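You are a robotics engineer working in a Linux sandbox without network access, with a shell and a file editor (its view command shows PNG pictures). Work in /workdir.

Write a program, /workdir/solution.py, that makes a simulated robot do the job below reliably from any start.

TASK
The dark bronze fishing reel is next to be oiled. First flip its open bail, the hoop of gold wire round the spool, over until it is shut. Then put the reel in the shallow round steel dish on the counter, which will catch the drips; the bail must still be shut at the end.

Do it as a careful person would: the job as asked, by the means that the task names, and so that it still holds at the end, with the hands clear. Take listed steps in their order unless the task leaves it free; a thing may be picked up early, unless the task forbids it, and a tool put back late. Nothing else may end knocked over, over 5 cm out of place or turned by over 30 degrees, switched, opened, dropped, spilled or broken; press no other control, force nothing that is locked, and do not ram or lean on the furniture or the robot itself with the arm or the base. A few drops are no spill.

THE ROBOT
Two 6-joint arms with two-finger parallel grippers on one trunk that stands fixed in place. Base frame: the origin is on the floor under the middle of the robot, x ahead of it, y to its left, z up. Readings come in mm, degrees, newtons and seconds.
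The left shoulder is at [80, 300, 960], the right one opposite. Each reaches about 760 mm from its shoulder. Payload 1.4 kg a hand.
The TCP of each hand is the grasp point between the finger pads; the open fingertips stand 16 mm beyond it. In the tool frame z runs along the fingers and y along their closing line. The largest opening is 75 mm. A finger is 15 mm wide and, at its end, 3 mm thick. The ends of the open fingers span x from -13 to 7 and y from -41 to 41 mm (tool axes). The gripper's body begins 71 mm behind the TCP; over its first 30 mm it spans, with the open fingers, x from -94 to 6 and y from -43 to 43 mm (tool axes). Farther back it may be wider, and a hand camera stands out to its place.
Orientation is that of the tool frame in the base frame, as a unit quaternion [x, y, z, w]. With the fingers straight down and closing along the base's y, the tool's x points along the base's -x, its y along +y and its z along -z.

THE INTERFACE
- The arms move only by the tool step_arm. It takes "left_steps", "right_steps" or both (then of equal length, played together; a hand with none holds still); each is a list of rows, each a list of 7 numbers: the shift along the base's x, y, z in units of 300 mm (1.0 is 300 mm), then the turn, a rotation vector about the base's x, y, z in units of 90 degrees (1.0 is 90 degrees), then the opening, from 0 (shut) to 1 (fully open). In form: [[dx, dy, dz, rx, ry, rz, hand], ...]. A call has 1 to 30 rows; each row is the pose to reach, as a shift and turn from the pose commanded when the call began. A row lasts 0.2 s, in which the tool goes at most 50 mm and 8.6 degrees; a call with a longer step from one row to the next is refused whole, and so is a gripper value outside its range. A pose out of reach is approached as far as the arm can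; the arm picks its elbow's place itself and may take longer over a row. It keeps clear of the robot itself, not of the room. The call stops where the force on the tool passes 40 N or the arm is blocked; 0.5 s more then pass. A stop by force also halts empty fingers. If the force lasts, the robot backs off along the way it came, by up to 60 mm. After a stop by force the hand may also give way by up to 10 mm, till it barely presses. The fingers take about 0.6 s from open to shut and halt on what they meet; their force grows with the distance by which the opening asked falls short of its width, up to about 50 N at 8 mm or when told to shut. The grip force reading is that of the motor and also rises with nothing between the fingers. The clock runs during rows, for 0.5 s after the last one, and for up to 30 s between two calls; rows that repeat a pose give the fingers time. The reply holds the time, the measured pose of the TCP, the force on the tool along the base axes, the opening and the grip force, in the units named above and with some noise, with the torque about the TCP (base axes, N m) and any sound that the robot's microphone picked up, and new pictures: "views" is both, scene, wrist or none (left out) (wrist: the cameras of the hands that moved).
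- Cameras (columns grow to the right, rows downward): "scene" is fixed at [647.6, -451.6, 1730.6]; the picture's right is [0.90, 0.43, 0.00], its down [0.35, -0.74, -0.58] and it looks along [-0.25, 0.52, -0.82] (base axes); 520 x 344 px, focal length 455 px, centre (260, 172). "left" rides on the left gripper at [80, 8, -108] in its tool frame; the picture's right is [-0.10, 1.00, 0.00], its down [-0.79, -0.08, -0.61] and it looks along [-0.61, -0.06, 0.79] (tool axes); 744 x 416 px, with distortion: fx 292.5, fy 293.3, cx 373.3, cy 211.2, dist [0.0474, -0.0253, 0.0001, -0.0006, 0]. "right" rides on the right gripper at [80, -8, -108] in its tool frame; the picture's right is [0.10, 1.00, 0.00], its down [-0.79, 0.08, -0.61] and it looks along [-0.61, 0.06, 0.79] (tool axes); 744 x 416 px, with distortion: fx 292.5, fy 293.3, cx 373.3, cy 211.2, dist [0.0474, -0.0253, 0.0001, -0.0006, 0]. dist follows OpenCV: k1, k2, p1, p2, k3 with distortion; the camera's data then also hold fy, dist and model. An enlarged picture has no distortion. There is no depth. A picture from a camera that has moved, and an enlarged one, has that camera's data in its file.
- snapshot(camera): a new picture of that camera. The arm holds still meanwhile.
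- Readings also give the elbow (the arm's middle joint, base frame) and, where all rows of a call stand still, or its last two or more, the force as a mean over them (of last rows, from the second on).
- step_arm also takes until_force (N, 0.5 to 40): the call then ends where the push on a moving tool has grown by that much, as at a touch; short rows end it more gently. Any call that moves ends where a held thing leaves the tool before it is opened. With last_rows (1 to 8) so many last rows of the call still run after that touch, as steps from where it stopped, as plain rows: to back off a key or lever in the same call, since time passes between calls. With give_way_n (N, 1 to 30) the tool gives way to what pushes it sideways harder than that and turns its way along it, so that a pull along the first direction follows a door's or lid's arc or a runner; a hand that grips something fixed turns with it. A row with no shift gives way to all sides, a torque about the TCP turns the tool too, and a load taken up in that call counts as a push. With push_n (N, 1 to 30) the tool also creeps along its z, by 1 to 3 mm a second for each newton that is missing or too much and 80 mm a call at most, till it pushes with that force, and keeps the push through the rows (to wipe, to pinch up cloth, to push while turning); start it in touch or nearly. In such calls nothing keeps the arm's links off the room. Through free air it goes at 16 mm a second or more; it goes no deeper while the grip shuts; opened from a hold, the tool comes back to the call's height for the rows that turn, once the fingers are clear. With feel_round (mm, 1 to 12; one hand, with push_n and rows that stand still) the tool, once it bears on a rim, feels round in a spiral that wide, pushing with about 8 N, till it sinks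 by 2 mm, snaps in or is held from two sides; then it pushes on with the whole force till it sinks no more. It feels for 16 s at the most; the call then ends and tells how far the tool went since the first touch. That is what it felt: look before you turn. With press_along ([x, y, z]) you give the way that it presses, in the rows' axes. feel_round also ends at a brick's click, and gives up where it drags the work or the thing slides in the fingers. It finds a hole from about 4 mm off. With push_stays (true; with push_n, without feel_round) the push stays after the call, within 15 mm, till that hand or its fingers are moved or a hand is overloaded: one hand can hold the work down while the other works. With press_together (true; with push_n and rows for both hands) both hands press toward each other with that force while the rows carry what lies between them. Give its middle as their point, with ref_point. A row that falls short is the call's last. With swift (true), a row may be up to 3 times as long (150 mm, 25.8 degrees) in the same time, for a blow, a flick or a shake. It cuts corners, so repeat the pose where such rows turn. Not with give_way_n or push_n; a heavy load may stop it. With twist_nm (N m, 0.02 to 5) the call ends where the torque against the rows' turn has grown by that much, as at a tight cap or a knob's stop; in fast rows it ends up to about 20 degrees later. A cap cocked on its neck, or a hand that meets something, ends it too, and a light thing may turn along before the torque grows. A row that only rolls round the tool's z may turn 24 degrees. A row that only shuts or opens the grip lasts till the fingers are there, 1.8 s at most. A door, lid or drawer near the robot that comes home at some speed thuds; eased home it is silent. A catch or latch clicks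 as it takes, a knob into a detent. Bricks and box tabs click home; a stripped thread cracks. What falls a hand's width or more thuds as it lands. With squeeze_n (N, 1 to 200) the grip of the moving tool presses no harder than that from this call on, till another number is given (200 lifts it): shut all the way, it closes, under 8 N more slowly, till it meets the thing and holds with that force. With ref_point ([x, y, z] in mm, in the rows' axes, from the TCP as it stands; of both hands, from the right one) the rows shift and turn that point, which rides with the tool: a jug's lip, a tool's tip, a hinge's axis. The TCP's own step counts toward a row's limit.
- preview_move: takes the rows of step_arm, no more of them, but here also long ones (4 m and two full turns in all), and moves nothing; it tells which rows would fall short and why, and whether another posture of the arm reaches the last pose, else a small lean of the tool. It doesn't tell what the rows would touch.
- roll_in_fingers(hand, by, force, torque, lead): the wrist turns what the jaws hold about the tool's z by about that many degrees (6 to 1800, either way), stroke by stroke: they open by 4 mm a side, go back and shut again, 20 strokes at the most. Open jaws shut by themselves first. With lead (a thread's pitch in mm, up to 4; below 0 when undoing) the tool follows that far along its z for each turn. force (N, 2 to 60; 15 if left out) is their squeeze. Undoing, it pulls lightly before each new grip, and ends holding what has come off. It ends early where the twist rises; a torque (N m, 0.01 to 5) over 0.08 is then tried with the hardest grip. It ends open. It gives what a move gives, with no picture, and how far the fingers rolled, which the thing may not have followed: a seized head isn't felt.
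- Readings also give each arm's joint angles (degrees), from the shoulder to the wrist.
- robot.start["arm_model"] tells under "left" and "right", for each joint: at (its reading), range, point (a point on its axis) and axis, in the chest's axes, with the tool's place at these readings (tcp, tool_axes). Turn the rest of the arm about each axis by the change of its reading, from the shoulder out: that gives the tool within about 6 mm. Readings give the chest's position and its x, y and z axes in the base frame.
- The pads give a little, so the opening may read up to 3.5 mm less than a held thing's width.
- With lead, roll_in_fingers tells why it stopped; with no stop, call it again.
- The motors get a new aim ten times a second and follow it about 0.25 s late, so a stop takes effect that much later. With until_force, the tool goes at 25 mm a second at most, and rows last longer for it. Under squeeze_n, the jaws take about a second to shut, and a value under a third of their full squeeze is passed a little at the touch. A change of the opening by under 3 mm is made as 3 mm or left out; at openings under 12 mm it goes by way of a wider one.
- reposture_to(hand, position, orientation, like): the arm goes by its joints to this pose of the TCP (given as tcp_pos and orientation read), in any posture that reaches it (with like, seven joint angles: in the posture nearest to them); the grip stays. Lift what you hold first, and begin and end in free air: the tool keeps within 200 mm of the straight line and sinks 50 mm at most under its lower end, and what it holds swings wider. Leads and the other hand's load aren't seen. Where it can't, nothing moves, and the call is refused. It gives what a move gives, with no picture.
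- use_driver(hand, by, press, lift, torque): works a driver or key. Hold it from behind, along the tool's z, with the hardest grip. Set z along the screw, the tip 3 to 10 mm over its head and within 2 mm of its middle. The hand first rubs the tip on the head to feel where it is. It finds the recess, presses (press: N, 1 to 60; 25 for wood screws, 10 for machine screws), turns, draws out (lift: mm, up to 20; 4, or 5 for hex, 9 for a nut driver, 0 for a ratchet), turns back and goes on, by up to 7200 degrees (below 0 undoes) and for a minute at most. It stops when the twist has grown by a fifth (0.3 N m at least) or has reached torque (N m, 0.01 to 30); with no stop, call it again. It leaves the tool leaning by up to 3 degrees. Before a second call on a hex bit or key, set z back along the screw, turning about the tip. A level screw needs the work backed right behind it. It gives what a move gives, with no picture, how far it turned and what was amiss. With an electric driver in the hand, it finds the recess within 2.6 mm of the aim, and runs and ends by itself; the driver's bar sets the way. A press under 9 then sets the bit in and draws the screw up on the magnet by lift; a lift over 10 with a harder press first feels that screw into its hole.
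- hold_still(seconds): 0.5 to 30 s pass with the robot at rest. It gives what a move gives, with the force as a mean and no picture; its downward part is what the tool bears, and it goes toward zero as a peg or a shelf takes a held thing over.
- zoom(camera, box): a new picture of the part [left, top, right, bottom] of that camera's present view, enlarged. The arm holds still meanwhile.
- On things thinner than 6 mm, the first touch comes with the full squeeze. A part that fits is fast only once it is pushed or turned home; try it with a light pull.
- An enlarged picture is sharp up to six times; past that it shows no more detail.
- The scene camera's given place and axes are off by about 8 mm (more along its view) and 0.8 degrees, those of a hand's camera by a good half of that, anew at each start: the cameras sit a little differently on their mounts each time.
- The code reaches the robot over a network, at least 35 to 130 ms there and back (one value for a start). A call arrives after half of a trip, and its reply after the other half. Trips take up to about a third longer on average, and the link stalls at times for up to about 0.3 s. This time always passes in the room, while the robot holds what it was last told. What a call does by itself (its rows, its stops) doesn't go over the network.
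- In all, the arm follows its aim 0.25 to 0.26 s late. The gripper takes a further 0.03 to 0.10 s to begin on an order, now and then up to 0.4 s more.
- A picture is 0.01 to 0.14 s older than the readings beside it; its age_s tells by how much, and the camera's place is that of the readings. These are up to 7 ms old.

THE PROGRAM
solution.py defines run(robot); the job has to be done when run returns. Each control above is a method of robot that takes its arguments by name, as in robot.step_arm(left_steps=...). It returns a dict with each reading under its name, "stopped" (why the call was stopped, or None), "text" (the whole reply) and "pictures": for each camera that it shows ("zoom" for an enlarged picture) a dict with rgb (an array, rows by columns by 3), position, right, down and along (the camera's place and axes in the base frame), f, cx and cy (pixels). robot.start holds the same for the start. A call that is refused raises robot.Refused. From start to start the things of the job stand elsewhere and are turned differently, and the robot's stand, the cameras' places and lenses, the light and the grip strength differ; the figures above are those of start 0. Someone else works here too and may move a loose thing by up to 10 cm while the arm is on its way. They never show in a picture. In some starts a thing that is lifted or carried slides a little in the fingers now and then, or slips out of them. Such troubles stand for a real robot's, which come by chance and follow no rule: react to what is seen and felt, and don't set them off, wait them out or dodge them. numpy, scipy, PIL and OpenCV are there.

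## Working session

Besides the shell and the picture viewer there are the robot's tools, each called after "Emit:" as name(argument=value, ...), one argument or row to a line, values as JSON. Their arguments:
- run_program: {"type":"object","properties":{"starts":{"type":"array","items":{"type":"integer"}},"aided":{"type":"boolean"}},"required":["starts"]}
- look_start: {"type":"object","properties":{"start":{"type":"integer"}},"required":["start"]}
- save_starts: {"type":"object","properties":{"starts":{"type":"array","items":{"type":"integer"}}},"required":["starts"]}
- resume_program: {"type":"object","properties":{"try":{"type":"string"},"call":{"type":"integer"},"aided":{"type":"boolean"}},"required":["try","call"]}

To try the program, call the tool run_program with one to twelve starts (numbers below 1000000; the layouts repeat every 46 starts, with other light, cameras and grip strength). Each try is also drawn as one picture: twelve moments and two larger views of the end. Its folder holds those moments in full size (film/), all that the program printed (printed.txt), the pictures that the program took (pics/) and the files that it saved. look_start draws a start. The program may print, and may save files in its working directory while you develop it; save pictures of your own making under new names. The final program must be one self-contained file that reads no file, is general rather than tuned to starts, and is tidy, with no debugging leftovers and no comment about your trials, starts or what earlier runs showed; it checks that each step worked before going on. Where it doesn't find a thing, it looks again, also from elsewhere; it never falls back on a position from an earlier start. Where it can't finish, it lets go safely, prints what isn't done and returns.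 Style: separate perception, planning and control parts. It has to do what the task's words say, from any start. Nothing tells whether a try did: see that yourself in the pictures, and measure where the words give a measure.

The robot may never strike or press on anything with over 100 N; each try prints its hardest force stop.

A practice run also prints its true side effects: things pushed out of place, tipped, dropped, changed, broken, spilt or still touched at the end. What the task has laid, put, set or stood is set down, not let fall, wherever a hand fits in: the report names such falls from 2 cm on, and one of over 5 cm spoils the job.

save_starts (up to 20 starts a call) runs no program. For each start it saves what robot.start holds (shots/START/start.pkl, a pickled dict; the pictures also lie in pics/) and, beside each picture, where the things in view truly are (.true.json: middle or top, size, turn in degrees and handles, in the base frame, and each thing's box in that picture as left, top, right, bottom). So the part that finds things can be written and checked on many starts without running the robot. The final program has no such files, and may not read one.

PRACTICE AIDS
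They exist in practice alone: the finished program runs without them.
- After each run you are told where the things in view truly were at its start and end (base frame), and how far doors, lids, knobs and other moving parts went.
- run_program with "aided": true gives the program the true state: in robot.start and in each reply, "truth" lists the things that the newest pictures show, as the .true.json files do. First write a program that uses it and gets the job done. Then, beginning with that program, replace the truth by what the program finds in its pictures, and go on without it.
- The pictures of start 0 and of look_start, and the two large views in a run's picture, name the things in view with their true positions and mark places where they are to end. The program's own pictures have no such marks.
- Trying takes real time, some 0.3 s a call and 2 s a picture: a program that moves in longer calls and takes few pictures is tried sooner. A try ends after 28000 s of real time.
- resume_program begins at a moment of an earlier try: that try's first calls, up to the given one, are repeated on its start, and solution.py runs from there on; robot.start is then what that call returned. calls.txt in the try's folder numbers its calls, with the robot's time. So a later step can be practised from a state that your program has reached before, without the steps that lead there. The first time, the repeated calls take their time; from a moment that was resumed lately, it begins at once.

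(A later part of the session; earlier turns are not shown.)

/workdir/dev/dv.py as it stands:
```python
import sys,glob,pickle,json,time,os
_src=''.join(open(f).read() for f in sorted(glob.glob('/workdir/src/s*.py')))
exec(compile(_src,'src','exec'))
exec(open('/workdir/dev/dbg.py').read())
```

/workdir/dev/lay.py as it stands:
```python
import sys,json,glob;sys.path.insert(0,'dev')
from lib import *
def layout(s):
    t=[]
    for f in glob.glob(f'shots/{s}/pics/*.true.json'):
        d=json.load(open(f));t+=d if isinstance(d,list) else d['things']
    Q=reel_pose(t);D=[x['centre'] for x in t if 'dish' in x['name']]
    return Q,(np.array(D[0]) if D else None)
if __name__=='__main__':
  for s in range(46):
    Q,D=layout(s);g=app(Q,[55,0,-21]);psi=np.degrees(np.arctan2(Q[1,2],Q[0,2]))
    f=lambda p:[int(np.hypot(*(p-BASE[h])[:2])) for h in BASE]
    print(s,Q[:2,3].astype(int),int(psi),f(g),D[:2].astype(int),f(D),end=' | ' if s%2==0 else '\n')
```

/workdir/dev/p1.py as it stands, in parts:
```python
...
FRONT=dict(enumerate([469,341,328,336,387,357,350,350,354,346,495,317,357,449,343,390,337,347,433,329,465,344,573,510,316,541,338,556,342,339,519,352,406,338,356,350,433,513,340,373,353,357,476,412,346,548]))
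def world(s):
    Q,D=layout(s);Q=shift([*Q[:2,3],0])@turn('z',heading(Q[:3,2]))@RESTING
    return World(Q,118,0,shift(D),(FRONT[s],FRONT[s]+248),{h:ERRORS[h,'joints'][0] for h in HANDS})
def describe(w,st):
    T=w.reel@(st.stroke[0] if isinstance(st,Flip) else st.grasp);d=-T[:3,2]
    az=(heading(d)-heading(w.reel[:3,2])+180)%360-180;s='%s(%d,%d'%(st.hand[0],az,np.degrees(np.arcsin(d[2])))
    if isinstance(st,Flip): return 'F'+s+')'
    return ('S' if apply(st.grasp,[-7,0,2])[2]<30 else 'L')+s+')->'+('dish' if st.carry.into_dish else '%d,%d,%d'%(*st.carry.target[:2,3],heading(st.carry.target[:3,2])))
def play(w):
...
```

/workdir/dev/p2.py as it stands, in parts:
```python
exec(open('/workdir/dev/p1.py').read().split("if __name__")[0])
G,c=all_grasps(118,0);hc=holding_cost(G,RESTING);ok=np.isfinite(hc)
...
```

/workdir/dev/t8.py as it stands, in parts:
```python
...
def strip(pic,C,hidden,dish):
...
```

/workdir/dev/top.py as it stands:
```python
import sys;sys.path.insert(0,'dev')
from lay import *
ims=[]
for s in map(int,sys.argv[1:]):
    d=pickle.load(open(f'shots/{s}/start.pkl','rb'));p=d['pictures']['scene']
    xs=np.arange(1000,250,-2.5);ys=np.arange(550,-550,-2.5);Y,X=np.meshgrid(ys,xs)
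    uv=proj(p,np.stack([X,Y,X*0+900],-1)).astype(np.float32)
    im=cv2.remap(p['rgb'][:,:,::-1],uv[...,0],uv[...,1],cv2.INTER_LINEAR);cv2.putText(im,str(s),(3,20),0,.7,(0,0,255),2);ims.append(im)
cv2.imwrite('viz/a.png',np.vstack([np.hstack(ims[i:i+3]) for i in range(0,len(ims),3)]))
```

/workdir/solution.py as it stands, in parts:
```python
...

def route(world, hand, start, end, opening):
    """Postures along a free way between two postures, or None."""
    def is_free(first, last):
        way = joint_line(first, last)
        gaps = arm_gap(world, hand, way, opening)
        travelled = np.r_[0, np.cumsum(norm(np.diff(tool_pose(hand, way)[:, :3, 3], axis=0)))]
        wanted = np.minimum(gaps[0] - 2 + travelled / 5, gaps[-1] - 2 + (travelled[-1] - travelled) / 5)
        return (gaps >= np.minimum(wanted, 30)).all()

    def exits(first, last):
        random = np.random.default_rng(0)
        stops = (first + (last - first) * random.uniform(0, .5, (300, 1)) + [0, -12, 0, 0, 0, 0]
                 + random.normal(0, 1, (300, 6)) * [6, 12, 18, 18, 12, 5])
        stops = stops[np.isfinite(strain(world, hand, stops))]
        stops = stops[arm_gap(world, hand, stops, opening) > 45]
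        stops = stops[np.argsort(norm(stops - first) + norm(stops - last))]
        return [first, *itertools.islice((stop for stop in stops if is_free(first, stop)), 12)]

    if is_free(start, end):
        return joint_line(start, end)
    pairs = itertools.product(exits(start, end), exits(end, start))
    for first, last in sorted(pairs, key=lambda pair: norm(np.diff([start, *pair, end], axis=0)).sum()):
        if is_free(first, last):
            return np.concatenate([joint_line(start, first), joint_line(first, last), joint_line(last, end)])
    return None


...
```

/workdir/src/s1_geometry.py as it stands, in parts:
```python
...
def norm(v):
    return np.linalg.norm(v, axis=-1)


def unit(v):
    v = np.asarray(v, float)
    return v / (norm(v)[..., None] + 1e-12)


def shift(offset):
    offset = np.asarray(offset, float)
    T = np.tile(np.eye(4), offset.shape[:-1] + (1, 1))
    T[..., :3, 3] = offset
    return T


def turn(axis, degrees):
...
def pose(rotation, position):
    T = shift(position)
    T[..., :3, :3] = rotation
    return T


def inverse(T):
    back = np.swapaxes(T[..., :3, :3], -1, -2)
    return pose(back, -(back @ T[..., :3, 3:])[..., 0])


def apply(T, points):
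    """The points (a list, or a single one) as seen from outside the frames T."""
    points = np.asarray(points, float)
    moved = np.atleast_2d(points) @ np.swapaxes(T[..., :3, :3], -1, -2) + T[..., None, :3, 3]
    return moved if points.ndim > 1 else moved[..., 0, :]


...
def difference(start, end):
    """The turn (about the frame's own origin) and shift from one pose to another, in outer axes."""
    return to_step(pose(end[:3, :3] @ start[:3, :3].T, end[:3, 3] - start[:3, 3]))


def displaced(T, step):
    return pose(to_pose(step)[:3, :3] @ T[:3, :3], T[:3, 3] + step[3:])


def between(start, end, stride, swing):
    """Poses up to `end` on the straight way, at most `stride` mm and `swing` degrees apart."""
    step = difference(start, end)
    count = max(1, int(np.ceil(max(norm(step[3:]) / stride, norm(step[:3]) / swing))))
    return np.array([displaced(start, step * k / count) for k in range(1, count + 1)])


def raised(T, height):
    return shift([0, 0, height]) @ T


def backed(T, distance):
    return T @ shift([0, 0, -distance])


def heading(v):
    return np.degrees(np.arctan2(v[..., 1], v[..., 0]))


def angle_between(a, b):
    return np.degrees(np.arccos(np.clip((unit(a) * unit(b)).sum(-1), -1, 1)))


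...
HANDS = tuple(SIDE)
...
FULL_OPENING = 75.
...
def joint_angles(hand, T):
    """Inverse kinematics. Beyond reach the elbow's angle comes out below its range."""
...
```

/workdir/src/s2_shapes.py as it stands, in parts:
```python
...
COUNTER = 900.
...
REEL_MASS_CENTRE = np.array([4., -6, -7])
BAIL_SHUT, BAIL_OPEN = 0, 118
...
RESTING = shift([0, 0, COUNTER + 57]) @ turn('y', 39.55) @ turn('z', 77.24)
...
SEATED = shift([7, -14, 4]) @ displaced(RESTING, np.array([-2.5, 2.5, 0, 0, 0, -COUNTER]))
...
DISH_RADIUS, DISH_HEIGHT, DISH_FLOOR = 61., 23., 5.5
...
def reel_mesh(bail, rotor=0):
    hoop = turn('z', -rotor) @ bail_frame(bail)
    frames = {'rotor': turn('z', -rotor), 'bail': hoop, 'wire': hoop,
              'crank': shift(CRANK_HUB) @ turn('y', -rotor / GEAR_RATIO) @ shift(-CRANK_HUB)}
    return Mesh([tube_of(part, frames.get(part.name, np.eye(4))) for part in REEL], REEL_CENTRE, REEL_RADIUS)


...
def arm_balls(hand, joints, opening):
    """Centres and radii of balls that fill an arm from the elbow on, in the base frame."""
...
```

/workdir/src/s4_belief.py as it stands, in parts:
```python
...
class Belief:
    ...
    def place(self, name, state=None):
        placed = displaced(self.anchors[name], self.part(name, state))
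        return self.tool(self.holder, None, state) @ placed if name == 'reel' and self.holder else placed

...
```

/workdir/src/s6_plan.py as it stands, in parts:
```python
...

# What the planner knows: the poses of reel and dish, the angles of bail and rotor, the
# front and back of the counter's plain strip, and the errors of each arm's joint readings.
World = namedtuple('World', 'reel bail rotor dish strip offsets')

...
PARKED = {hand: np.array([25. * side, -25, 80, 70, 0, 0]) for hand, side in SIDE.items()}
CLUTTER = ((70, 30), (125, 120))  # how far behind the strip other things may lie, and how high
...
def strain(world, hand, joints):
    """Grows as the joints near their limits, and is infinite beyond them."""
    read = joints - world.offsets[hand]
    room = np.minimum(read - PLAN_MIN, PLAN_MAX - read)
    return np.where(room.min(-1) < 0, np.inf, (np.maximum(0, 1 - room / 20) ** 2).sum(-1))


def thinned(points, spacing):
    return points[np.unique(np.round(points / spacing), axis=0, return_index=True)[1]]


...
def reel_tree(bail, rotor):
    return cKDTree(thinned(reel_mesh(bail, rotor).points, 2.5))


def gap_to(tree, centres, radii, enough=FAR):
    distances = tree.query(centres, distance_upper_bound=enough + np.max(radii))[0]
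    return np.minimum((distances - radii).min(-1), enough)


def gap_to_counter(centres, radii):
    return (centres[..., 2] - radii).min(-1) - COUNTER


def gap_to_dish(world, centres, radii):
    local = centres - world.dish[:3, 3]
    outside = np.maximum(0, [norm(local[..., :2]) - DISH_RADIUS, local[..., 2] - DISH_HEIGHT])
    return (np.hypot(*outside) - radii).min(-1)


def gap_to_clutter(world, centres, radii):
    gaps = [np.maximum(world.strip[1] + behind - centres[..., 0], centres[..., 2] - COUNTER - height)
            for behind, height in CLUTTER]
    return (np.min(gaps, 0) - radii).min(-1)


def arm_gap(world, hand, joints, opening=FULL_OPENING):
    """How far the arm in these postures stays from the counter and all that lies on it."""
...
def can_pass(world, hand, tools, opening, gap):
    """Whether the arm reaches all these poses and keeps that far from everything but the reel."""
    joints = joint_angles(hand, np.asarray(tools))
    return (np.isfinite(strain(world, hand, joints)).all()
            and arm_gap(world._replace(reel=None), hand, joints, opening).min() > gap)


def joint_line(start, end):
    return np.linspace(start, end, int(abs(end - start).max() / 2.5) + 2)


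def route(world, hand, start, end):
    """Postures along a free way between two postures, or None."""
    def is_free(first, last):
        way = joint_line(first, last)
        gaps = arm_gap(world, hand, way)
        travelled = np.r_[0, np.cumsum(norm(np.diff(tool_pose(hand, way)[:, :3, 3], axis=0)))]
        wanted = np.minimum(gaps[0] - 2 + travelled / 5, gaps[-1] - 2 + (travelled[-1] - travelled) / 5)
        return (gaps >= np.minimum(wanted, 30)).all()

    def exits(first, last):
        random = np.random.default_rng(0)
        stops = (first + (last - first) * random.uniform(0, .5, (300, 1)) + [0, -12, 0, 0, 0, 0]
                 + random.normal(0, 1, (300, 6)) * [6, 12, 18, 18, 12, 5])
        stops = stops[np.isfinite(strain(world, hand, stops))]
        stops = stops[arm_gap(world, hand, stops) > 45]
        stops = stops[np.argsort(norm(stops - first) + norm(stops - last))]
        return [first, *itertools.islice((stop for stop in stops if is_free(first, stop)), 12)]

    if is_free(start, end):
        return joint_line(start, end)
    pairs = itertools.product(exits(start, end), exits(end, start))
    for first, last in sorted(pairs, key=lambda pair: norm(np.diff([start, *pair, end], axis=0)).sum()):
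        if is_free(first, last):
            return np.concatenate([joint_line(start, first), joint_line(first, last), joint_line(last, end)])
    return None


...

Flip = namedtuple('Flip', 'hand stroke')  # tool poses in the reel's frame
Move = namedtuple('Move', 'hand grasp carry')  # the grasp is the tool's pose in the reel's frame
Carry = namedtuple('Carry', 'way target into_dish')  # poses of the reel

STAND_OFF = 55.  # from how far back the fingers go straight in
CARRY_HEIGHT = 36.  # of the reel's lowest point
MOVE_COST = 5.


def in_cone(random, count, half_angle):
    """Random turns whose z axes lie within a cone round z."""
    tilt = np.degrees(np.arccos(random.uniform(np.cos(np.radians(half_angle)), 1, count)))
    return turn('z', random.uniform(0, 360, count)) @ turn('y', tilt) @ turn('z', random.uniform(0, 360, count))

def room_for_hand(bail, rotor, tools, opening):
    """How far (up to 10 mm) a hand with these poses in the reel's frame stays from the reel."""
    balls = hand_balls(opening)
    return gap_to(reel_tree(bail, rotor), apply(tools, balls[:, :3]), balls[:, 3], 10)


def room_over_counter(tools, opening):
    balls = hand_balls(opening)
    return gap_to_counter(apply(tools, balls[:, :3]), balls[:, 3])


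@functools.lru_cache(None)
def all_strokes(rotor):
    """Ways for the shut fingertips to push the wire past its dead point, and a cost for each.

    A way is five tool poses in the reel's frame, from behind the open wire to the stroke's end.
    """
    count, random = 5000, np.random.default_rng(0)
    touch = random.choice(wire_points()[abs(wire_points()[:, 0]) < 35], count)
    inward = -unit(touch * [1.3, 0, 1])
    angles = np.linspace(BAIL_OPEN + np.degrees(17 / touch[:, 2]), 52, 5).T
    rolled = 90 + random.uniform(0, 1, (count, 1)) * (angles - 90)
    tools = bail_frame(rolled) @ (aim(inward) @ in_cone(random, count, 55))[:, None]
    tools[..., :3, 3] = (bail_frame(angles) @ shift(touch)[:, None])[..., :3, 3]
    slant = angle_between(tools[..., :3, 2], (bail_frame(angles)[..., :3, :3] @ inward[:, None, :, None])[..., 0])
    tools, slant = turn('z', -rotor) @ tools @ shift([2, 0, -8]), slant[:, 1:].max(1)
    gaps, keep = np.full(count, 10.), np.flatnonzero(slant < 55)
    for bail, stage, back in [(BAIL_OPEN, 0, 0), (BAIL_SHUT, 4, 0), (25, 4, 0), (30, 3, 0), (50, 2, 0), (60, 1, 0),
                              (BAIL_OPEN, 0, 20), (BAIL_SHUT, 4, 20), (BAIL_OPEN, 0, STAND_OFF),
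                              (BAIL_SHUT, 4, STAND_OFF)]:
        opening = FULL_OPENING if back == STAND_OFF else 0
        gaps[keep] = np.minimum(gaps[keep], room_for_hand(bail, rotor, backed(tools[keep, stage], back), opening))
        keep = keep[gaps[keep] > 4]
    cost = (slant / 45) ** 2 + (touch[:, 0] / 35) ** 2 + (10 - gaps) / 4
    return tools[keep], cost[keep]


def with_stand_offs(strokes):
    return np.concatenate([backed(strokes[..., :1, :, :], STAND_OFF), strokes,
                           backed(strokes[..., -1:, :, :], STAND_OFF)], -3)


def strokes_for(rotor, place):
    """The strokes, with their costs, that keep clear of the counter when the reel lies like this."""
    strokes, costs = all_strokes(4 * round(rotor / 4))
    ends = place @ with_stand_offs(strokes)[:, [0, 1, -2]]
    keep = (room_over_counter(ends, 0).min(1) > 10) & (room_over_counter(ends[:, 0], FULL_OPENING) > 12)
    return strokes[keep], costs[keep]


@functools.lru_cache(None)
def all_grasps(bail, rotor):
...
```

```bash
cd /workdir; python3 - <<'E'
import re
s=open('src/s6_plan.py').read()

# routes take the opening
s=s.replace('''def route(world, hand, start, end):
    """Postures along a free way between two postures, or None."""
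    def is_free(first, last):
        way = joint_line(first, last)
        gaps = arm_gap(world, hand, way)''','''def route(world, hand, start, end, opening):
    """Postures along a free way between two postures, or None."""
    def is_free(first, last):
        way = joint_line(first, last)
        gaps = arm_gap(world, hand, way, opening)''')

head=s[:s.index("@functools.lru_cache(None)\ndef all_grasps")]
head=head.replace('''Flip = namedtuple('Flip', 'hand stroke')  # tool poses in the reel's frame
Move = namedtuple('Move', 'hand grasp carry')  # the grasp is the tool's pose in the reel's frame
Carry = namedtuple('Carry', 'way target into_dish')  # poses of the reel
''','''Flip = namedtuple('Flip', 'hand stroke')  # tool poses in the reel's frame
Move = namedtuple('Move', 'hand grasp carry')
Grasp = namedtuple('Grasp', 'pose hold cost')  # the tool's pose in the reel's frame
Carry = namedtuple('Carry', 'way target into_dish')  # poses of the reel

# A part to hold the reel by: frames on it (x along the part), the angles round it and leans
# along it from which the fingers may come, their opening, the part's width, the lever of the
# reel's weight that the pads bear without pivoting, and a cost.
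Hold = namedtuple('Hold', 'frames arounds leans opening width lever cost')
HOLDS = [
    Hold(shift([[0, 0, 14], [0, 0, 48]]) @ turn('y', -90), range(0, 360, 10), range(-90, 16, 15), FULL_OPENING, 57, 9, 0),
    Hold(shift([[50, 0, -22.4], [56, 0, -21.4]]) @ turn('y', -10), (60, 70, 80), range(-45, 46, 15), 30., 12, 20, 2)]
''')
tail='''@functools.lru_cache(None)
def all_grasps(bail, rotor):
    """The grasps for which the open fingers get in past the rest of the reel."""
    grasps = []
    for hold in HOLDS:
        frame, around, lean, roll = np.transpose(list(itertools.product(
            range(len(hold.frames)), hold.arounds, hold.leans, (0, 180))))
        tools = hold.frames[frame] @ turn('x', around) @ turn('y', lean) @ turn('z', roll) @ shift([7, 0, -2])
        gaps = np.min([room_for_hand(bail, rotor, backed(tools, back), hold.opening)
                       for back in (0, 10, 20, 35, STAND_OFF)], 0)
        grasps += [Grasp(tool, hold, hold.cost + (max(0, 8 - gap) / 3) ** 2)
                   for tool, gap in zip(tools, gaps) if gap > 3]
    return grasps


def holding_cost(grasp, place):
    """Grows where the reel's weight would pivot it between the pads, or the hand nears the counter."""
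    tool = place @ grasp.pose
    lever = abs(np.cross(apply(place, REEL_MASS_CENTRE) - tool[:3, 3], [0, 0, -1]) @ tool[:3, 1]) / grasp.hold.lever
    room = room_over_counter(tool, grasp.hold.opening)
    if lever > 2.5 or room < 6:
        return np.inf
    return grasp.cost + lever ** 2 + 25 * max(0, lever - 1.2) + max(0, 16 - room) / 8


def free_spots(world):
    """Poses in which the reel can be left on the plain strip, clear of the dish."""
    front, back = world.strip
    spots = shift([(x, y, 0) for x in np.arange(front + 45, back, 25) for y in range(-350, 351, 50)])
    spots = (spots[:, None] @ turn('z', range(0, 360, 15)) @ RESTING).reshape(-1, 4, 4)
    points = thinned(reel_mesh(world.bail, world.rotor).points, 14)
    supports = apply(spots, points[apply(RESTING, points)[:, 2] < COUNTER + 14])[..., 0]
    from_dish = norm(apply(spots, points)[..., :2] - world.dish[:2, 3]).min(1)
    return spots[(supports.min(1) > front + 15) & (supports.max(1) < back + 25) & (from_dish > DISH_RADIUS + 30)]


def seats(world):
    return shift([*world.dish[:2, 3], COUNTER]) @ turn('z', range(0, 360, 10)) @ SEATED


def carry_ways(world, target):
    """The reel's poses from over where it is to over the target: turning the short way, then the long."""
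    points = thinned(reel_mesh(world.bail, world.rotor).points, 5)
    step = difference(world.reel, target)
    for spin in (step[:3], step[:3] - 360 * unit(step[:3])):
        count = int(max(norm(step[3:]) / 20, norm(spin) / 6)) + 2
        way = np.array([displaced(world.reel, np.r_[spin, step[3:]] * share) for share in np.linspace(0, 1, count)])
        way[:, 2, 3] += CARRY_HEIGHT - gap_to_counter(apply(way, points), 0)
        if gap_to_clutter(world, apply(way, points), 0).min() > -15:
            yield way


def handling_cost(world, hand, tools):
    """The strain of picking up or setting down with the tool at these poses."""
    cost = strain(world, hand, joint_angles(hand, tools))
    near = np.isfinite(cost)
    for other in (backed(tools[near], STAND_OFF), raised(tools[near], CARRY_HEIGHT)):
        cost[near] = np.maximum(cost[near], strain(world, hand, joint_angles(hand, other)))
    return 2 * cost


class Planner:
    """Picks the next step: a flip, or a move into the dish or to a spot that brings it nearer.

    Each place where the reel could be put has a value for each state of the bail: the cost of
    finishing the job from there. `whim` adds that much chance to the costs, so that what went
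    wrong is not just repeated.
    """

    def __init__(self, world, whim):
        self.world, self.whim, self.random = world, whim, np.random.default_rng(round(100 * whim))
        spots = free_spots(world)
        self.places = np.concatenate([spots, seats(world)])
        self.in_dish = np.arange(len(self.places)) >= len(spots)
        self.options, self.tables, self.values = {}, {}, {}
        self.evaluate(BAIL_SHUT, np.where(self.in_dish, 0, np.inf), moves=2)
        if world.bail == BAIL_OPEN:
            self.evaluate(BAIL_OPEN, np.where(self.in_dish, np.inf, self.values[BAIL_SHUT] + self.flip_costs()), moves=1)

    def evaluate(self, bail, values, moves):
        """Lower the places' values by what this many moves make possible.

        The table has a row for each hand and grasp: the cost of holding the reel so at each place.
        """
        grasps = [grasp for grasp in all_grasps(bail, self.world.rotor) if np.isfinite(holding_cost(grasp, RESTING))]
        costs = np.array([holding_cost(grasp, RESTING) / 2 for grasp in grasps])
        tools = self.places @ np.array([grasp.pose for grasp in grasps])[:, None]
        table = np.concatenate([costs[:, None] + handling_cost(self.world, hand, tools) for hand in HANDS])
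        for _ in range(moves):
            values = np.minimum(values, (MOVE_COST + table + (table + values).min(1, keepdims=True)).min(0))
        self.options[bail], self.tables[bail], self.values[bail] = list(itertools.product(HANDS, grasps)), table, values

    def flip_costs(self):
        strokes, costs = strokes_for(self.world.rotor, RESTING)
        some = np.argsort(costs)[:len(costs) // 2:max(1, len(costs) // 80)]
        tools = self.places[:, None, None] @ with_stand_offs(strokes[some])[:, [0, 1, -2]]
        return np.min([costs[some] + 2 * strain(self.world, hand, joint_angles(hand, tools)).max(2)
                       for hand in HANDS], 0).min(1, initial=np.inf)

    def onward_costs(self, bail):
        """The cost of carrying the reel to each place, and of going on from there."""
        reel = self.world.reel
        turning = angle_between(self.places[:, :3, 2] * [1, 1, 0], reel[:3, 2] * [1, 1, 0])
        return self.values[bail] + norm(self.places[:, :3, 3] - reel[:3, 3]) / 400 + turning / 150

    def picking_costs(self, bail):
        """For each hand and grasp, the cost of picking the reel up where it lies."""
        world, costs = self.world, []
        for hand, grasp in self.options[bail]:
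            tools = np.array([backed(world.reel @ grasp.pose, back) for back in (0, 25, STAND_OFF)])
            cost = handling_cost(world, hand, tools[:1])[0]
            if np.isfinite(cost) and can_pass(world, hand, tools, grasp.hold.opening, 4):
                costs.append(MOVE_COST + cost + holding_cost(grasp, world.reel) / 2)
            else:
                costs.append(np.inf)
        return np.array(costs)

    def ranked(self, costs, most):
        """The indices of the lowest finite costs."""
        order = np.argsort(costs + self.random.uniform(0, self.whim, len(costs)))[:most]
        return order[np.isfinite(costs[order])]

    def best_flip(self):
        world = self.world
        strokes, costs = strokes_for(world.rotor, world.reel)
        tools = world.reel @ with_stand_offs(strokes)
        costs = np.concatenate([costs + 2 * strain(world, hand, joint_angles(hand, tools)).max(1) for hand in HANDS])
        onward = self.picking_costs(BAIL_SHUT) + (self.tables[BAIL_SHUT] + self.onward_costs(BAIL_SHUT)).min(1)
        for index in self.ranked(costs, 200):
            hand, which = HANDS[index // len(strokes)], index % len(strokes)
            if can_pass(world, hand, tools[which], 0, 8) and can_pass(world, hand, tools[which, :1], FULL_OPENING, 10):
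                return costs[index] + onward.min(), Flip(hand, strokes[which])
        return np.inf, None

    def best_carry(self, hand, grasp, most=80):
        """Where to take the reel when it is held like this, and along which way."""
        world, opening = self.world, grasp.hold.opening
        costs = handling_cost(world, hand, self.places @ grasp.pose) + self.onward_costs(world.bail)
        for index in self.ranked(costs, most):
            target = self.places[index]
            if can_pass(world, hand, [backed(target @ grasp.pose, back) for back in (0, 25, STAND_OFF)], opening, 3):
                for way in carry_ways(world, target):
                    if can_pass(world, hand, way @ grasp.pose, opening, 8):
                        return costs[index], Carry(way, target, self.in_dish[index])
        return np.inf, None

    def best_move(self):
        bail, best = self.world.bail, (np.inf, None)
        picking = self.picking_costs(bail)
        hopes = picking + (self.tables[bail] + self.onward_costs(bail)).min(1)
        for index in self.ranked(hopes, 12):
            if hopes[index] >= best[0]:
                break
            hand, grasp = self.options[bail][index]
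            cost, carry = self.best_carry(hand, grasp)
            cost += picking[index] + holding_cost(grasp, RESTING) / 2
            if cost < best[0]:
                best = cost, Move(hand, grasp, carry)
        return best

    def next_step(self):
        steps = [self.best_move()] if self.world.bail == BAIL_SHUT else [self.best_flip(), self.best_move()]
        return min(steps, key=lambda entry: entry[0])
'''
open('src/s6_plan.py','w').write(head+tail)
p=open('dev/p1.py').read()
p=p.replace("else st.grasp)","else st.grasp.pose)").replace("('S' if apply(st.grasp,[-7,0,2])[2]<30 else 'L')","('T' if st.grasp.hold.width<30 else 'S' if apply(st.grasp.pose,[-7,0,2])[2]<30 else 'L')")
open('dev/p1.py','w').write(p)
E
(python3 dev/p1.py "range(0,46,2)" > /tmp/pa.txt 2>&1 &); python3 dev/p1.py "range(1,46,2)" > /tmp/pb.txt 2>&1; sleep 8; cat /tmp/pa.txt /tmp/pb.txt | sort -n
```

```text
0 551,26,-26 10.4 Fr(-81,12) | 14.1 Tl(179,17)->539,100,-45 | 5.8 Lr(-78,30)->dish 17s
1 621,113,58 8.5 Fl(64,15) | 6.3 Ll(67,21)->dish 16s
2 436,65,-85 6.8 Fr(-34,9) | 5.9 Lr(-64,40)->dish 2s
3 464,-10,-63 6.3 Fr(-56,15) | 5.5 Lr(-64,40)->dish 2s
4 477,139,115 7.1 Fl(14,6) | 6.3 Ll(55,31)->dish 2s
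5 577,219,19 15.6 Tl(179,17)->452,100,-45 | 6.4 Fr(-56,15) | 5.6 Lr(-64,40)->dish 3s
6 502,176,171 6.9 Fl(-33,20) | 6.2 Lr(61,37)->dish 2s
7 577,175,32 16.4 Tr(179,17)->545,150,75 | 8.0 Fl(38,23) | 6.4 Ll(55,31)->dish 4s
8 534,-24,-134 6.1 Fr(-33,20) | 5.6 Lr(0,50)->dish 2s
9 603,183,105 6.7 Fl(26,13) | 6.1 Ll(55,31)->dish 2s
10 571,231,95 8.4 Fl(50,9) | 6.9 Ll(67,21)->dish 2s
11 528,25,126 6.2 Fl(8,8) | 5.5 Ll(23,49)->dish 2s
12 610,123,30 16.3 Tr(179,17)->552,50,59 | 7.7 Fl(62,1) | 6.1 Ll(55,31)->dish 4s
13 658,210,35 16.1 Tl(132,15)->619,150,75 | 7.4 Fl(62,1) | 5.8 Ll(61,37)->dish 4s
14 562,65,-141 6.2 Fr(-23,1) | 5.5 Ll(-64,40)->dish 2s
15 556,118,-79 6.9 Fr(-63,11) | 5.9 Lr(-78,30)->dish 2s
16 616,13,-2 15.1 Tl(179,17)->507,0,-59 | 6.3 Fr(-56,15) | 5.5 Lr(-64,40)->dish 4s
17 549,48,78 7.7 Fl(26,13) | 6.4 Ll(67,21)->dish 2s
18 521,69,39 9.1 Fl(64,15) | 6.2 Ll(67,21)->dish 2s
19 523,135,39 9.3 Fl(70,20) | 6.3 Ll(67,21)->dish 3s
20 650,164,-89 8.7 Fl(-67,16) | 7.6 Ll(-64,18)->dish 2s
21 637,196,5 15.4 Tl(179,17)->439,100,-45 | 6.4 Fr(-56,15) | 5.6 Lr(-64,40)->dish 4s
22 660,107,-41 11.1 Fr(-92,4) | 15.1 Tl(-164,15)->618,50,-75 | 5.8 Lr(-78,30)->dish 3s
23 770,99,46 16.4 Tl(132,15)->630,150,75 | 7.2 Fl(62,1) | 5.6 Ll(61,37)->dish 4s
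24 539,202,39 11.2 Fl(75,15) | 7.2 Ll(74,27)->dish 2s
25 641,152,53 9.8 Fl(64,15) | 7.2 Ll(67,21)->dish 2s
26 619,152,-20 12.6 Fr(-104,16) | 14.1 Tl(179,17)->508,100,-59 | 5.7 Lr(-64,40)->dish 3s
27 684,172,-39 16.0 Tl(179,17)->626,0,-59 | 7.4 Fr(-67,16) | 5.9 Lr(-78,30)->dish 3s
28 460,20,-131 6.2 Fr(-33,20) | 5.7 Lr(0,50)->dish 2s
29 583,176,80 7.6 Fl(62,1) | 6.0 Ll(61,37)->dish 2s
30 553,163,-167 6.2 Fl(-1,11) | 5.6 Ll(-64,40)->dish 3s
31 605,27,56 8.0 Fl(62,1) | 6.4 Ll(67,21)->dish 3s
32 587,125,-50 9.0 Fr(-69,20) | 7.6 Lr(-64,18)->dish 2s
33 529,87,-90 6.4 Fr(-56,15) | 5.6 Lr(-64,40)->dish 2s
34 538,12,-109 6.6 Fr(-1,11) | 5.9 Lr(-64,40)->dish 3s
35 639,203,-27 STUCK 1s
36 557,35,90 6.2 Fl(26,13) | 5.6 Ll(61,37)->dish 2s
37 651,170,-46 15.1 Tl(179,17)->558,0,-75 | 6.6 Fr(-60,6) | 5.9 Lr(-64,40)->dish 3s
38 572,-7,-95 6.4 Fr(-56,15) | 5.6 Lr(-64,40)->dish 2s
39 544,114,126 5.9 Fl(8,8) | 5.5 Ll(23,49)->dish 2s
40 420,121,-140 6.5 Fr(-13,15) | 5.9 Lr(0,50)->dish 3s
41 484,177,30 11.6 Fl(79,10) | 7.0 Ll(81,33)->dish 2s
42 575,201,151 8.2 Fl(-13,15) | 7.5 Lr(61,15)->dish 2s
43 551,58,41 8.8 Fl(64,15) | 6.2 Ll(67,21)->dish 2s
44 643,109,-36 STUCK 1s
45 620,166,-100 7.6 Fl(-60,6) | 6.9 Lr(-64,18)->dish 2s
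```

```bash
cd /workdir; cat > dev/p2.py <<'E'
exec(open('/workdir/dev/p1.py').read().split("if __name__")[0])
h=HOLDS[1]
G=[g for g in all_grasps(118,0) if g.hold.width<30]
for g in G:
    T=RESTING@g.pose;d=-T[:3,2]
    lever = abs(np.cross(apply(RESTING, REEL_MASS_CENTRE) - T[:3, 3], [0, 0, -1]) @ T[:3, 1])
    print('X %d az %d el %d xdir %+.1f c %.1f lever %d room %.0f hc %.1f'%(apply(g.pose,[-7,0,2])[0],heading(d),np.degrees(np.arcsin(d[2])),g.pose[0,0],g.cost,lever,room_over_counter(T,30.),holding_cost(g,RESTING)))
for s in (35,44,0,22,26,5,23):
    w=world(s);print(s,w.reel[:2,3],heading(w.reel[:3,2]),'dish in reel frame',apply(inverse(shift(w.reel[:3,3])@turn('z',heading(w.reel[:3,2]))),w.dish[:3,3])[:2])
E
python3 dev/p2.py
```

```text
X 50 az 148 el 8 xdir +0.9 c 4.6 lever 7 room -2 hc inf
X 56 az 133 el 7 xdir +0.8 c 2.1 lever 8 room -3 hc inf
X 56 az 148 el 8 xdir +0.9 c 2.0 lever 8 room -2 hc inf
X 56 az 163 el 8 xdir +1.0 c 2.2 lever 8 room -2 hc inf
X 56 az 178 el 8 xdir -1.0 c 2.2 lever 6 room -2 hc inf
X 56 az -165 el 7 xdir -0.9 c 2.2 lever 6 room -3 hc inf
X 56 az 132 el 15 xdir +0.8 c 2.1 lever 17 room 9 hc 3.7
X 56 az 147 el 17 xdir +0.9 c 2.1 lever 17 room 10 hc 3.7
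X 56 az 163 el 18 xdir +1.0 c 3.0 lever 17 room 10 hc 4.5
X 56 az 163 el 18 xdir -1.0 c 2.8 lever 13 room 10 hc 4.0
X 56 az 179 el 17 xdir -1.0 c 2.3 lever 13 room 10 hc 3.5
X 56 az -164 el 15 xdir -0.9 c 3.2 lever 13 room 9 hc 4.5
X 56 az 115 el 19 xdir +0.7 c 3.3 lever 26 room 8 hc 8.7
X 56 az 130 el 24 xdir +0.8 c 2.1 lever 26 room 8 hc 8.1
X 56 az 146 el 27 xdir +0.9 c 2.8 lever 26 room 9 hc 8.8
X 56 az 163 el 28 xdir -1.0 c 2.6 lever 19 room 10 hc 4.4
X 56 az -179 el 27 xdir -1.0 c 2.9 lever 19 room 9 hc 4.8
35 [639. 203.] -27.450572607271173 dish in reel frame [ -61.7 -403.9]
44 [643. 109.] -36.7103217078165 dish in reel frame [  20.1 -175.9]
0 [551.  26.] -26.20327451264793 dish in reel frame [  60.5 -118.4]
22 [660. 107.] -41.17203394199393 dish in reel frame [ 165.  -223.6]
26 [619. 152.] -20.096038659517344 dish in reel frame [  24.3 -325.5]
5 [577. 219.] 19.280099432702155 dish in reel frame [-185.1 -287. ]
23 [770.  99.] 46.285027938611016 dish in reel frame [-247.8   84.1]
```

```bash
cd /workdir; cat > dev/p2.py <<'E'
exec(open('/workdir/dev/p1.py').read().split("if __name__")[0])
G=[g for g in all_grasps(118,0) if g.hold.width<30 and np.isfinite(holding_cost(g,RESTING))]
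for s in (35,44,37):
  w=world(s);print(s)
  for g in G:
    T=RESTING@g.pose;d=-T[:3,2]
    q=joint_angles('left',np.array([w.reel@g.pose,backed(w.reel@g.pose,55)]))
    print('az %d el %d xdir %+.1f'%(heading(d),np.degrees(np.arcsin(d[2])),g.pose[0,0]),q.round().tolist(),arm_gap(w._replace(reel=None),'left',q,30.),joint_angles('right',w.reel@g.pose).round())
E
python3 dev/p2.py
```

```text
35
az 132 el 15 xdir +0.8 [[11.0, 66.0, 40.0, 59.0, 74.0, 155.0], [16.0, 86.0, -3.0, 102.0, 74.0, 175.0]] [-18.3   3.4] [  53.   95.   -3.  154.   49. -119.]
az 147 el 17 xdir +0.9 [[8.0, 46.0, 84.0, 1.0, 62.0, 122.0], [14.0, 41.0, 85.0, 12.0, 66.0, 131.0]] [-4.5 20.4] [  54.   94.   -3.  141.   61. -130.]
az 163 el 18 xdir +1.0 [[5.0, 40.0, 99.0, -22.0, 45.0, 109.0], [10.0, 31.0, 108.0, -20.0, 50.0, 113.0]] [-5.6 27.7] [  54.   92.   -3.  114.   70. -157.]
az 163 el 18 xdir -1.0 [[10.0, 51.0, 78.0, -9.0, 50.0, -67.0], [15.0, 43.0, 87.0, -7.0, 54.0, -63.0]] [-0.8 27.7] [ 54.  92.  -3. 112.  70.  22.]
az 179 el 17 xdir -1.0 [[7.0, 43.0, 94.0, -26.0, 33.0, -73.0], [11.0, 34.0, 106.0, -27.0, 37.0, -71.0]] [-1.5 26.6] [ 54.  91.  -3.  69.  71. -20.]
az -164 el 15 xdir -0.9 [[3.0, 39.0, 104.0, -36.0, 15.0, -76.0], [5.0, 28.0, 118.0, -40.0, 17.0, -76.0]] [-2.5 24.6] [ 54.  93.  -3.  36.  62. -49.]
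az 115 el 19 xdir +0.7 [[11.0, 89.0, -3.0, 127.0, 67.0, -166.0], [16.0, 88.0, -3.0, 137.0, 64.0, -157.0]] [-10.1   3.8] [  51.   94.   -3.  156.   34. -125.]
az 130 el 24 xdir +0.8 [[10.0, 85.0, -3.0, 91.0, 66.0, 157.0], [15.0, 83.0, -3.0, 105.0, 66.0, 170.0]] [-7.9 15.1] [  52.   93.   -3.  146.   45. -132.]
az 146 el 27 xdir +0.9 [[7.0, 47.0, 72.0, 25.0, 56.0, 130.0], [13.0, 43.0, 71.0, 36.0, 58.0, 139.0]] [-1.8 22.2] [  53.   91.   -3.  131.   54. -144.]
az 163 el 28 xdir -1.0 [[9.0, 51.0, 67.0, 14.0, 44.0, -58.0], [13.0, 43.0, 75.0, 17.0, 48.0, -54.0]] [ 0.6 35.5] [ 53.  90.  -3. 105.  61.  13.]
az -179 el 27 xdir -1.0 [[6.0, 42.0, 86.0, -6.0, 29.0, -66.0], [10.0, 31.0, 97.0, -6.0, 32.0, -64.0]] [ 1. 34.] [ 53.  89.  -3.  76.  61. -13.]
44
az 132 el 15 xdir +0.8 [[1.0, 88.0, -3.0, 79.0, 74.0, 154.0], [7.0, 87.0, -3.0, 100.0, 74.0, 173.0]] [-37.6  -7.9] [  47.   95.   -3.  156.   46. -117.]
az 147 el 17 xdir +0.9 [[-1.0, 52.0, 73.0, 6.0, 62.0, 121.0], [4.0, 47.0, 75.0, 15.0, 66.0, 130.0]] [-20.3  -1.3] [  49.   94.   -3.  145.   58. -126.]
az 163 el 18 xdir +1.0 [[-5.0, 45.0, 90.0, -18.0, 45.0, 109.0], [0.0, 36.0, 99.0, -17.0, 49.0, 113.0]] [-19.7   9.8] [  49.   92.   -3.  124.   68. -146.]
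az 163 el 18 xdir -1.0 [[1.0, 57.0, 65.0, -3.0, 50.0, -67.0], [5.0, 49.0, 76.0, -3.0, 54.0, -63.0]] [-18.6   0.8] [ 48.  92.  -3. 121.  69.  31.]
az 179 el 17 xdir -1.0 [[-2.0, 49.0, 84.0, -21.0, 33.0, -73.0], [2.0, 39.0, 97.0, -24.0, 37.0, -72.0]] [-17.1  24.6] [49. 91. -3. 81. 72. -8.]
az -164 el 15 xdir -0.9 [[-6.0, 44.0, 95.0, -32.0, 15.0, -76.0], [-4.0, 33.0, 110.0, -37.0, 17.0, -76.0]] [-18.6  24.6] [ 49.  92.  -3.  42.  65. -43.]
az 115 el 19 xdir +0.7 [[1.0, 89.0, -3.0, 127.0, 67.0, -167.0], [6.0, 88.0, -3.0, 136.0, 64.0, -158.0]] [-15.7  -3.7] [  45.   94.   -3.  157.   31. -123.]
az 130 el 24 xdir +0.8 [[0.0, 85.0, -3.0, 90.0, 66.0, 156.0], [5.0, 83.0, -3.0, 103.0, 66.0, 168.0]] [-18.9   2. ] [  47.   92.   -3.  148.   42. -129.]
az 146 el 27 xdir +0.9 [[-2.0, 55.0, 58.0, 31.0, 55.0, 130.0], [3.0, 51.0, 59.0, 41.0, 58.0, 138.0]] [-24.9  -8.1] [  48.   91.   -3.  135.   52. -139.]
az 163 el 28 xdir -1.0 [[-0.0, 59.0, 52.0, 20.0, 44.0, -58.0], [4.0, 50.0, 62.0, 22.0, 47.0, -54.0]] [-14.   14.1] [ 47.  90.  -3. 112.  60.  20.]
az -179 el 27 xdir -1.0 [[-3.0, 48.0, 76.0, -2.0, 29.0, -66.0], [0.0, 37.0, 88.0, -2.0, 32.0, -64.0]] [-14.9  24.5] [48. 89. -3. 84. 62. -5.]
37
az 132 el 15 xdir +0.8 [[7.0, 91.0, -3.0, 126.0, 71.0, -155.0], [12.0, 90.0, -3.0, 137.0, 68.0, -144.0]] [-9.  -7.7] [  48.   95.   -3.  158.   36. -112.]
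az 147 el 17 xdir +0.9 [[6.0, 88.0, -3.0, 78.0, 71.0, 157.0], [11.0, 86.0, -3.0, 96.0, 72.0, 174.0]] [ 6.3 17.8] [  50.   95.   -3.  151.   49. -116.]
az 163 el 18 xdir +1.0 [[4.0, 52.0, 72.0, 5.0, 60.0, 126.0], [9.0, 47.0, 75.0, 14.0, 64.0, 134.0]] [10.3 27.7] [  51.   93.   -3.  140.   61. -127.]
az 163 el 18 xdir -1.0 [[7.0, 90.0, -3.0, 47.0, 63.0, -50.0], [12.0, 87.0, -3.0, 57.0, 66.0, -42.0]] [ 8.6 26.5] [ 49.  94.  -3. 137.  62.  51.]
az 179 el 17 xdir -1.0 [[5.0, 58.0, 65.0, -5.0, 49.0, -64.0], [10.0, 49.0, 76.0, -5.0, 53.0, -60.0]] [ 9.8 26.6] [ 50.  92.  -3. 112.  71.  26.]
az -164 el 15 xdir -0.9 [[3.0, 49.0, 84.0, -24.0, 32.0, -70.0], [6.0, 39.0, 98.0, -27.0, 36.0, -69.0]] [ 9.5 24.6] [ 51.  91.  -3.  66.  72. -18.]
az 115 el 19 xdir +0.7 [[6.0, 91.0, -3.0, 144.0, 57.0, -144.0], [10.0, 90.0, -3.0, 149.0, 54.0, -140.0]] [-15.3  -6.4] [  46.   94.   -3.  158.   22. -119.]
az 130 el 24 xdir +0.8 [[6.0, 88.0, -3.0, 120.0, 63.0, -169.0], [10.0, 86.0, -3.0, 129.0, 61.0, -160.0]] [-14.5   0.5] [  48.   93.   -3.  151.   33. -122.]
az 146 el 27 xdir +0.9 [[5.0, 85.0, -3.0, 88.0, 62.0, 160.0], [10.0, 83.0, -3.0, 100.0, 63.0, 170.0]] [-0.1 19.2] [  49.   92.   -3.  142.   44. -128.]
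az 163 el 28 xdir -1.0 [[6.0, 86.0, -3.0, 63.0, 55.0, -40.0], [10.0, 83.0, -3.0, 72.0, 57.0, -34.0]] [ 2.3 27.2] [ 48.  91.  -3. 125.  55.  38.]
az -179 el 27 xdir -1.0 [[4.0, 59.0, 54.0, 17.0, 43.0, -54.0], [8.0, 49.0, 65.0, 17.0, 46.0, -50.0]] [ 8.7 34. ] [ 49.  90.  -3. 103.  62.  18.]
```

```bash
cd /workdir; python3 dev/top.py 35 44 23 22 27 37
```

```text
(no output)
```

View /workdir/viz/a.png

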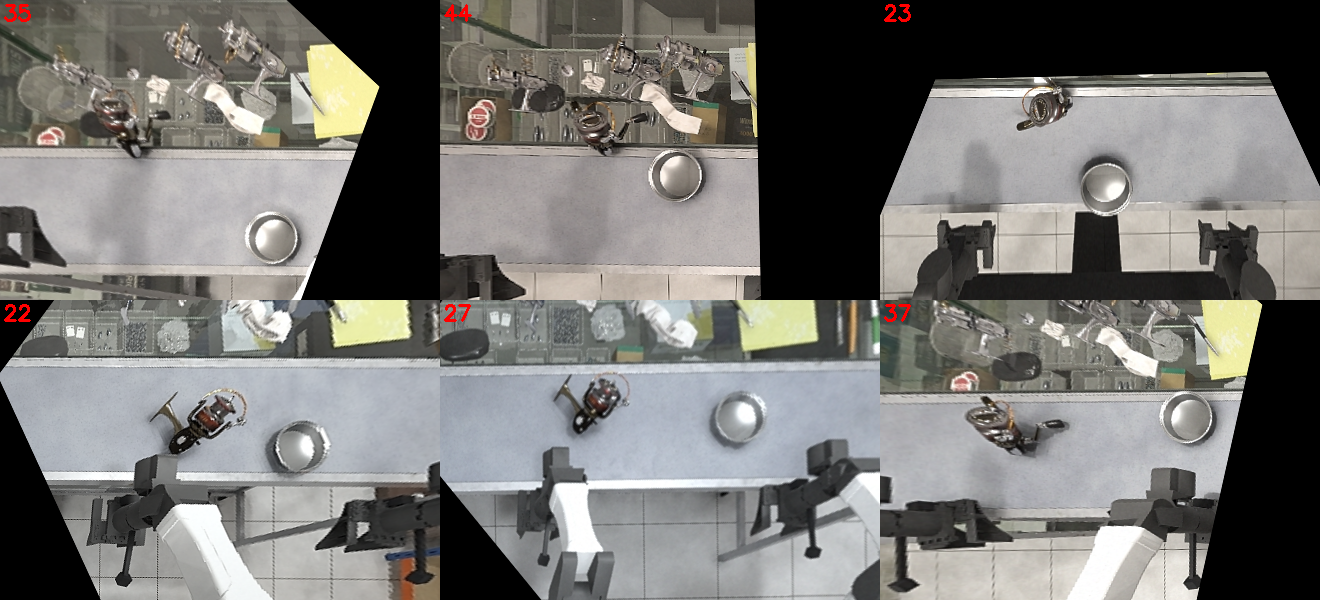

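```bash
cd /workdir; python3 - <<'E'
s=open('src/s6_plan.py').read()
s=s.replace('''# What the planner knows: the poses of reel and dish, the angles of bail and rotor, the
# front and back of the counter's plain strip, and the errors of each arm's joint readings.
World = namedtuple('World', 'reel bail rotor dish strip offsets')''','''# What the planner knows: the poses of reel and dish, the angles of bail and rotor, the front
# and back of the counter's plain strip, how far back the reel has been seen to lie (so that
# nothing else lies there), and the errors of each arm's joint readings.
World = namedtuple('World', 'reel bail rotor dish strip farthest offsets')''')
s=s.replace('''    gaps = [np.maximum(world.strip[1] + behind - centres[..., 0], centres[..., 2] - COUNTER - height)
            for behind, height in CLUTTER]''','''    gaps = [np.maximum(max(world.strip[1] + behind, world.farthest + 20) - centres[..., 0],
                       centres[..., 2] - COUNTER - height) for behind, height in CLUTTER]''')
open('src/s6_plan.py','w').write(s)
p=open('dev/p1.py').read()
p=p.replace("(FRONT[s],FRONT[s]+248),","(FRONT[s],FRONT[s]+248),apply(Q,reel_mesh(118,0).corners)[:,0].max(),")
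open('dev/p1.py','w').write(p)
E
(python3 dev/p1.py "[35,44,0,22]" > /tmp/pa.txt 2>&1 &); python3 dev/p1.py "[23,26,27,37]" > /tmp/pb.txt 2>&1; sleep 5; cat /tmp/pa.txt /tmp/pb.txt | sort -n
python3 - <<'E'
exec(open('/workdir/dev/p1.py').read().split("if __name__")[0])
for s in range(46):
    d=pickle.load(open(f'/workdir/shots/{s}/start.pkl','rb'));w=world(s);o=[]
    for h in HANDS:
        T=pose(Rotation.from_quat(d[h+'_orientation']).as_matrix(),d[h+'_tcp_pos']);q=joint_angles(h,T)
        up=shift([-30,0,max(0,1000-T[2,3])])@T
        way=np.concatenate([joint_angles(h,between(T,up,10,5)),joint_line(joint_angles(h,up),PARKED[h])])
        c,r=arm_balls(h,way,75)
        g=[gap_to_dish(w,c,r).min(),gap_to(reel_tree(118,0),apply(inverse(w.reel),c),r).min(),(np.maximum(FRONT[s]-25-c[...,0],c[...,2]-900)-r).min()]
        o.append('%d,%d,%d e%d|%d %d %d'%(*T[:3,3],q[2],*g))
    print(s,*o,sep='  ',end=' ;; ' if s%2==0 else '\n')
E
```

```text
0 551,26,-26 10.4 Fr(-81,12) | 14.1 Tl(179,17)->539,100,-45 | 5.8 Lr(-78,30)->dish 4s
22 660,107,-41 11.1 Fr(-92,4) | 15.1 Tl(-164,15)->618,50,-75 | 5.8 Lr(-78,30)->dish 3s
23 770,99,46 16.4 Tl(132,15)->630,150,75 | 7.2 Fl(62,1) | 5.6 Ll(61,37)->dish 18s
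26 619,152,-20 12.4 Fr(-100,2) | 14.1 Tl(179,17)->508,100,-59 | 5.7 Lr(-64,40)->dish 4s
27 684,172,-39 16.0 Tl(179,17)->626,0,-59 | 7.4 Fr(-67,16) | 5.9 Lr(-78,30)->dish 4s
35 639,203,-27 15.1 Tl(179,17)->445,100,-45 | 6.4 Fr(-56,15) | 5.6 Lr(-64,40)->dish 18s
37 651,170,-46 15.1 Tl(179,17)->558,0,-75 | 6.6 Fr(-60,6) | 5.9 Lr(-64,40)->dish 3s
44 643,109,-36 10.9 Fr(-91,13) | 14.1 Tl(179,17)->441,150,-45 | 5.7 Lr(-64,40)->dish 4s
0  398,299,884 e93|294 60 9  396,-300,884 e93|103 60 10 ;; 1  307,302,1033 e87|388 60 116  237,-463,1034 e90|365 60 117
2  310,300,1032 e87|487 60 115  237,-461,1034 e90|178 60 117 ;; 3  304,300,1031 e87|388 60 114  242,-465,1033 e90|255 60 116
4  304,300,889 e117|445 60 20  306,-302,884 e118|42 60 17 ;; 5  306,300,884 e118|311 60 1  304,-300,884 e118|116 60 2
6  306,302,1033 e87|532 60 116  236,-462,1034 e90|243 60 117 ;; 7  303,302,1032 e87|491 60 115  235,-460,1034 e90|203 60 117
8  305,297,1033 e87|488 60 116  237,-460,1033 e90|275 60 116 ;; 9  306,300,1033 e87|418 60 116  237,-464,1034 e90|345 60 117
10  306,298,884 e118|406 60 68  397,-299,884 e93|112 60 25 ;; 11  306,300,1033 e87|381 60 116  237,-463,1034 e90|283 60 117
12  305,300,1032 e87|461 60 115  238,-461,1033 e90|274 60 117 ;; 13  397,299,885 e93|328 60 2  396,-302,884 e93|61 60 2
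14  307,300,1031 e87|292 60 114  237,-463,1034 e90|351 60 117 ;; 15  308,300,885 e118|316 60 17  306,-302,884 e118|129 60 16
16  305,302,1033 e87|434 60 116  238,-462,1034 e90|326 60 117 ;; 17  306,300,1031 e87|468 60 115  237,-460,1033 e90|278 60 116
18  307,302,884 e118|349 60 38  306,-300,884 e118|75 60 38 ;; 19  306,299,1033 e87|327 60 116  236,-463,1034 e90|423 60 117
20  397,302,885 e93|409 60 10  394,-300,884 e93|58 60 9 ;; 21  306,301,1033 e87|357 60 116  237,-461,1033 e90|355 60 117
22  400,297,894 e91|378 60 64  397,-302,884 e93|117 60 55 ;; 23  398,302,890 e92|214 60 33  398,-302,887 e92|173 60 32
24  305,300,1032 e87|466 60 115  237,-460,1033 e90|230 60 117 ;; 25  396,300,886 e93|335 60 49  396,-300,885 e93|102 60 48
26  305,302,1033 e87|411 60 116  238,-465,1034 e90|320 60 117 ;; 27  397,299,885 e93|426 60 55  398,-299,884 e93|138 60 55
28  315,300,1033 e87|458 60 116  238,-462,1034 e90|266 60 117 ;; 29  306,299,1031 e88|398 60 114  245,-468,1033 e90|243 60 115
30  397,301,885 e93|255 37 39  397,-301,884 e93|128 60 37 ;; 31  305,302,1033 e87|461 60 116  236,-463,1034 e90|326 60 117
32  307,300,885 e118|196 60 26  306,-298,884 e118|246 60 25 ;; 33  305,302,1033 e87|360 60 116  237,-463,1034 e90|325 60 117
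34  305,299,1032 e87|545 60 116  238,-461,1034 e90|227 60 117 ;; 35  306,300,1033 e87|344 60 116  237,-460,1033 e90|283 60 117
36  304,298,888 e117|385 60 40  306,-302,884 e118|74 60 38 ;; 37  398,301,886 e93|457 60 35  398,-302,884 e93|157 60 35
38  304,300,1034 e86|417 60 117  238,-462,1034 e90|275 60 117 ;; 39  306,298,1033 e87|316 60 116  236,-459,1033 e90|356 60 116
40  305,298,1033 e87|407 60 116  236,-462,1034 e90|352 60 117 ;; 41  303,300,1031 e87|350 60 114  237,-463,1034 e90|347 60 117
42  397,303,885 e93|346 23 16  396,-300,884 e93|233 60 16 ;; 43  306,300,884 e118|310 60 26  306,-300,884 e118|74 60 26
44  298,244,1033 e87|291 60 116  238,-461,1034 e90|414 60 117 ;; 45  394,298,891 e92|334 60 57  396,-298,884 e93|206 60 54
```

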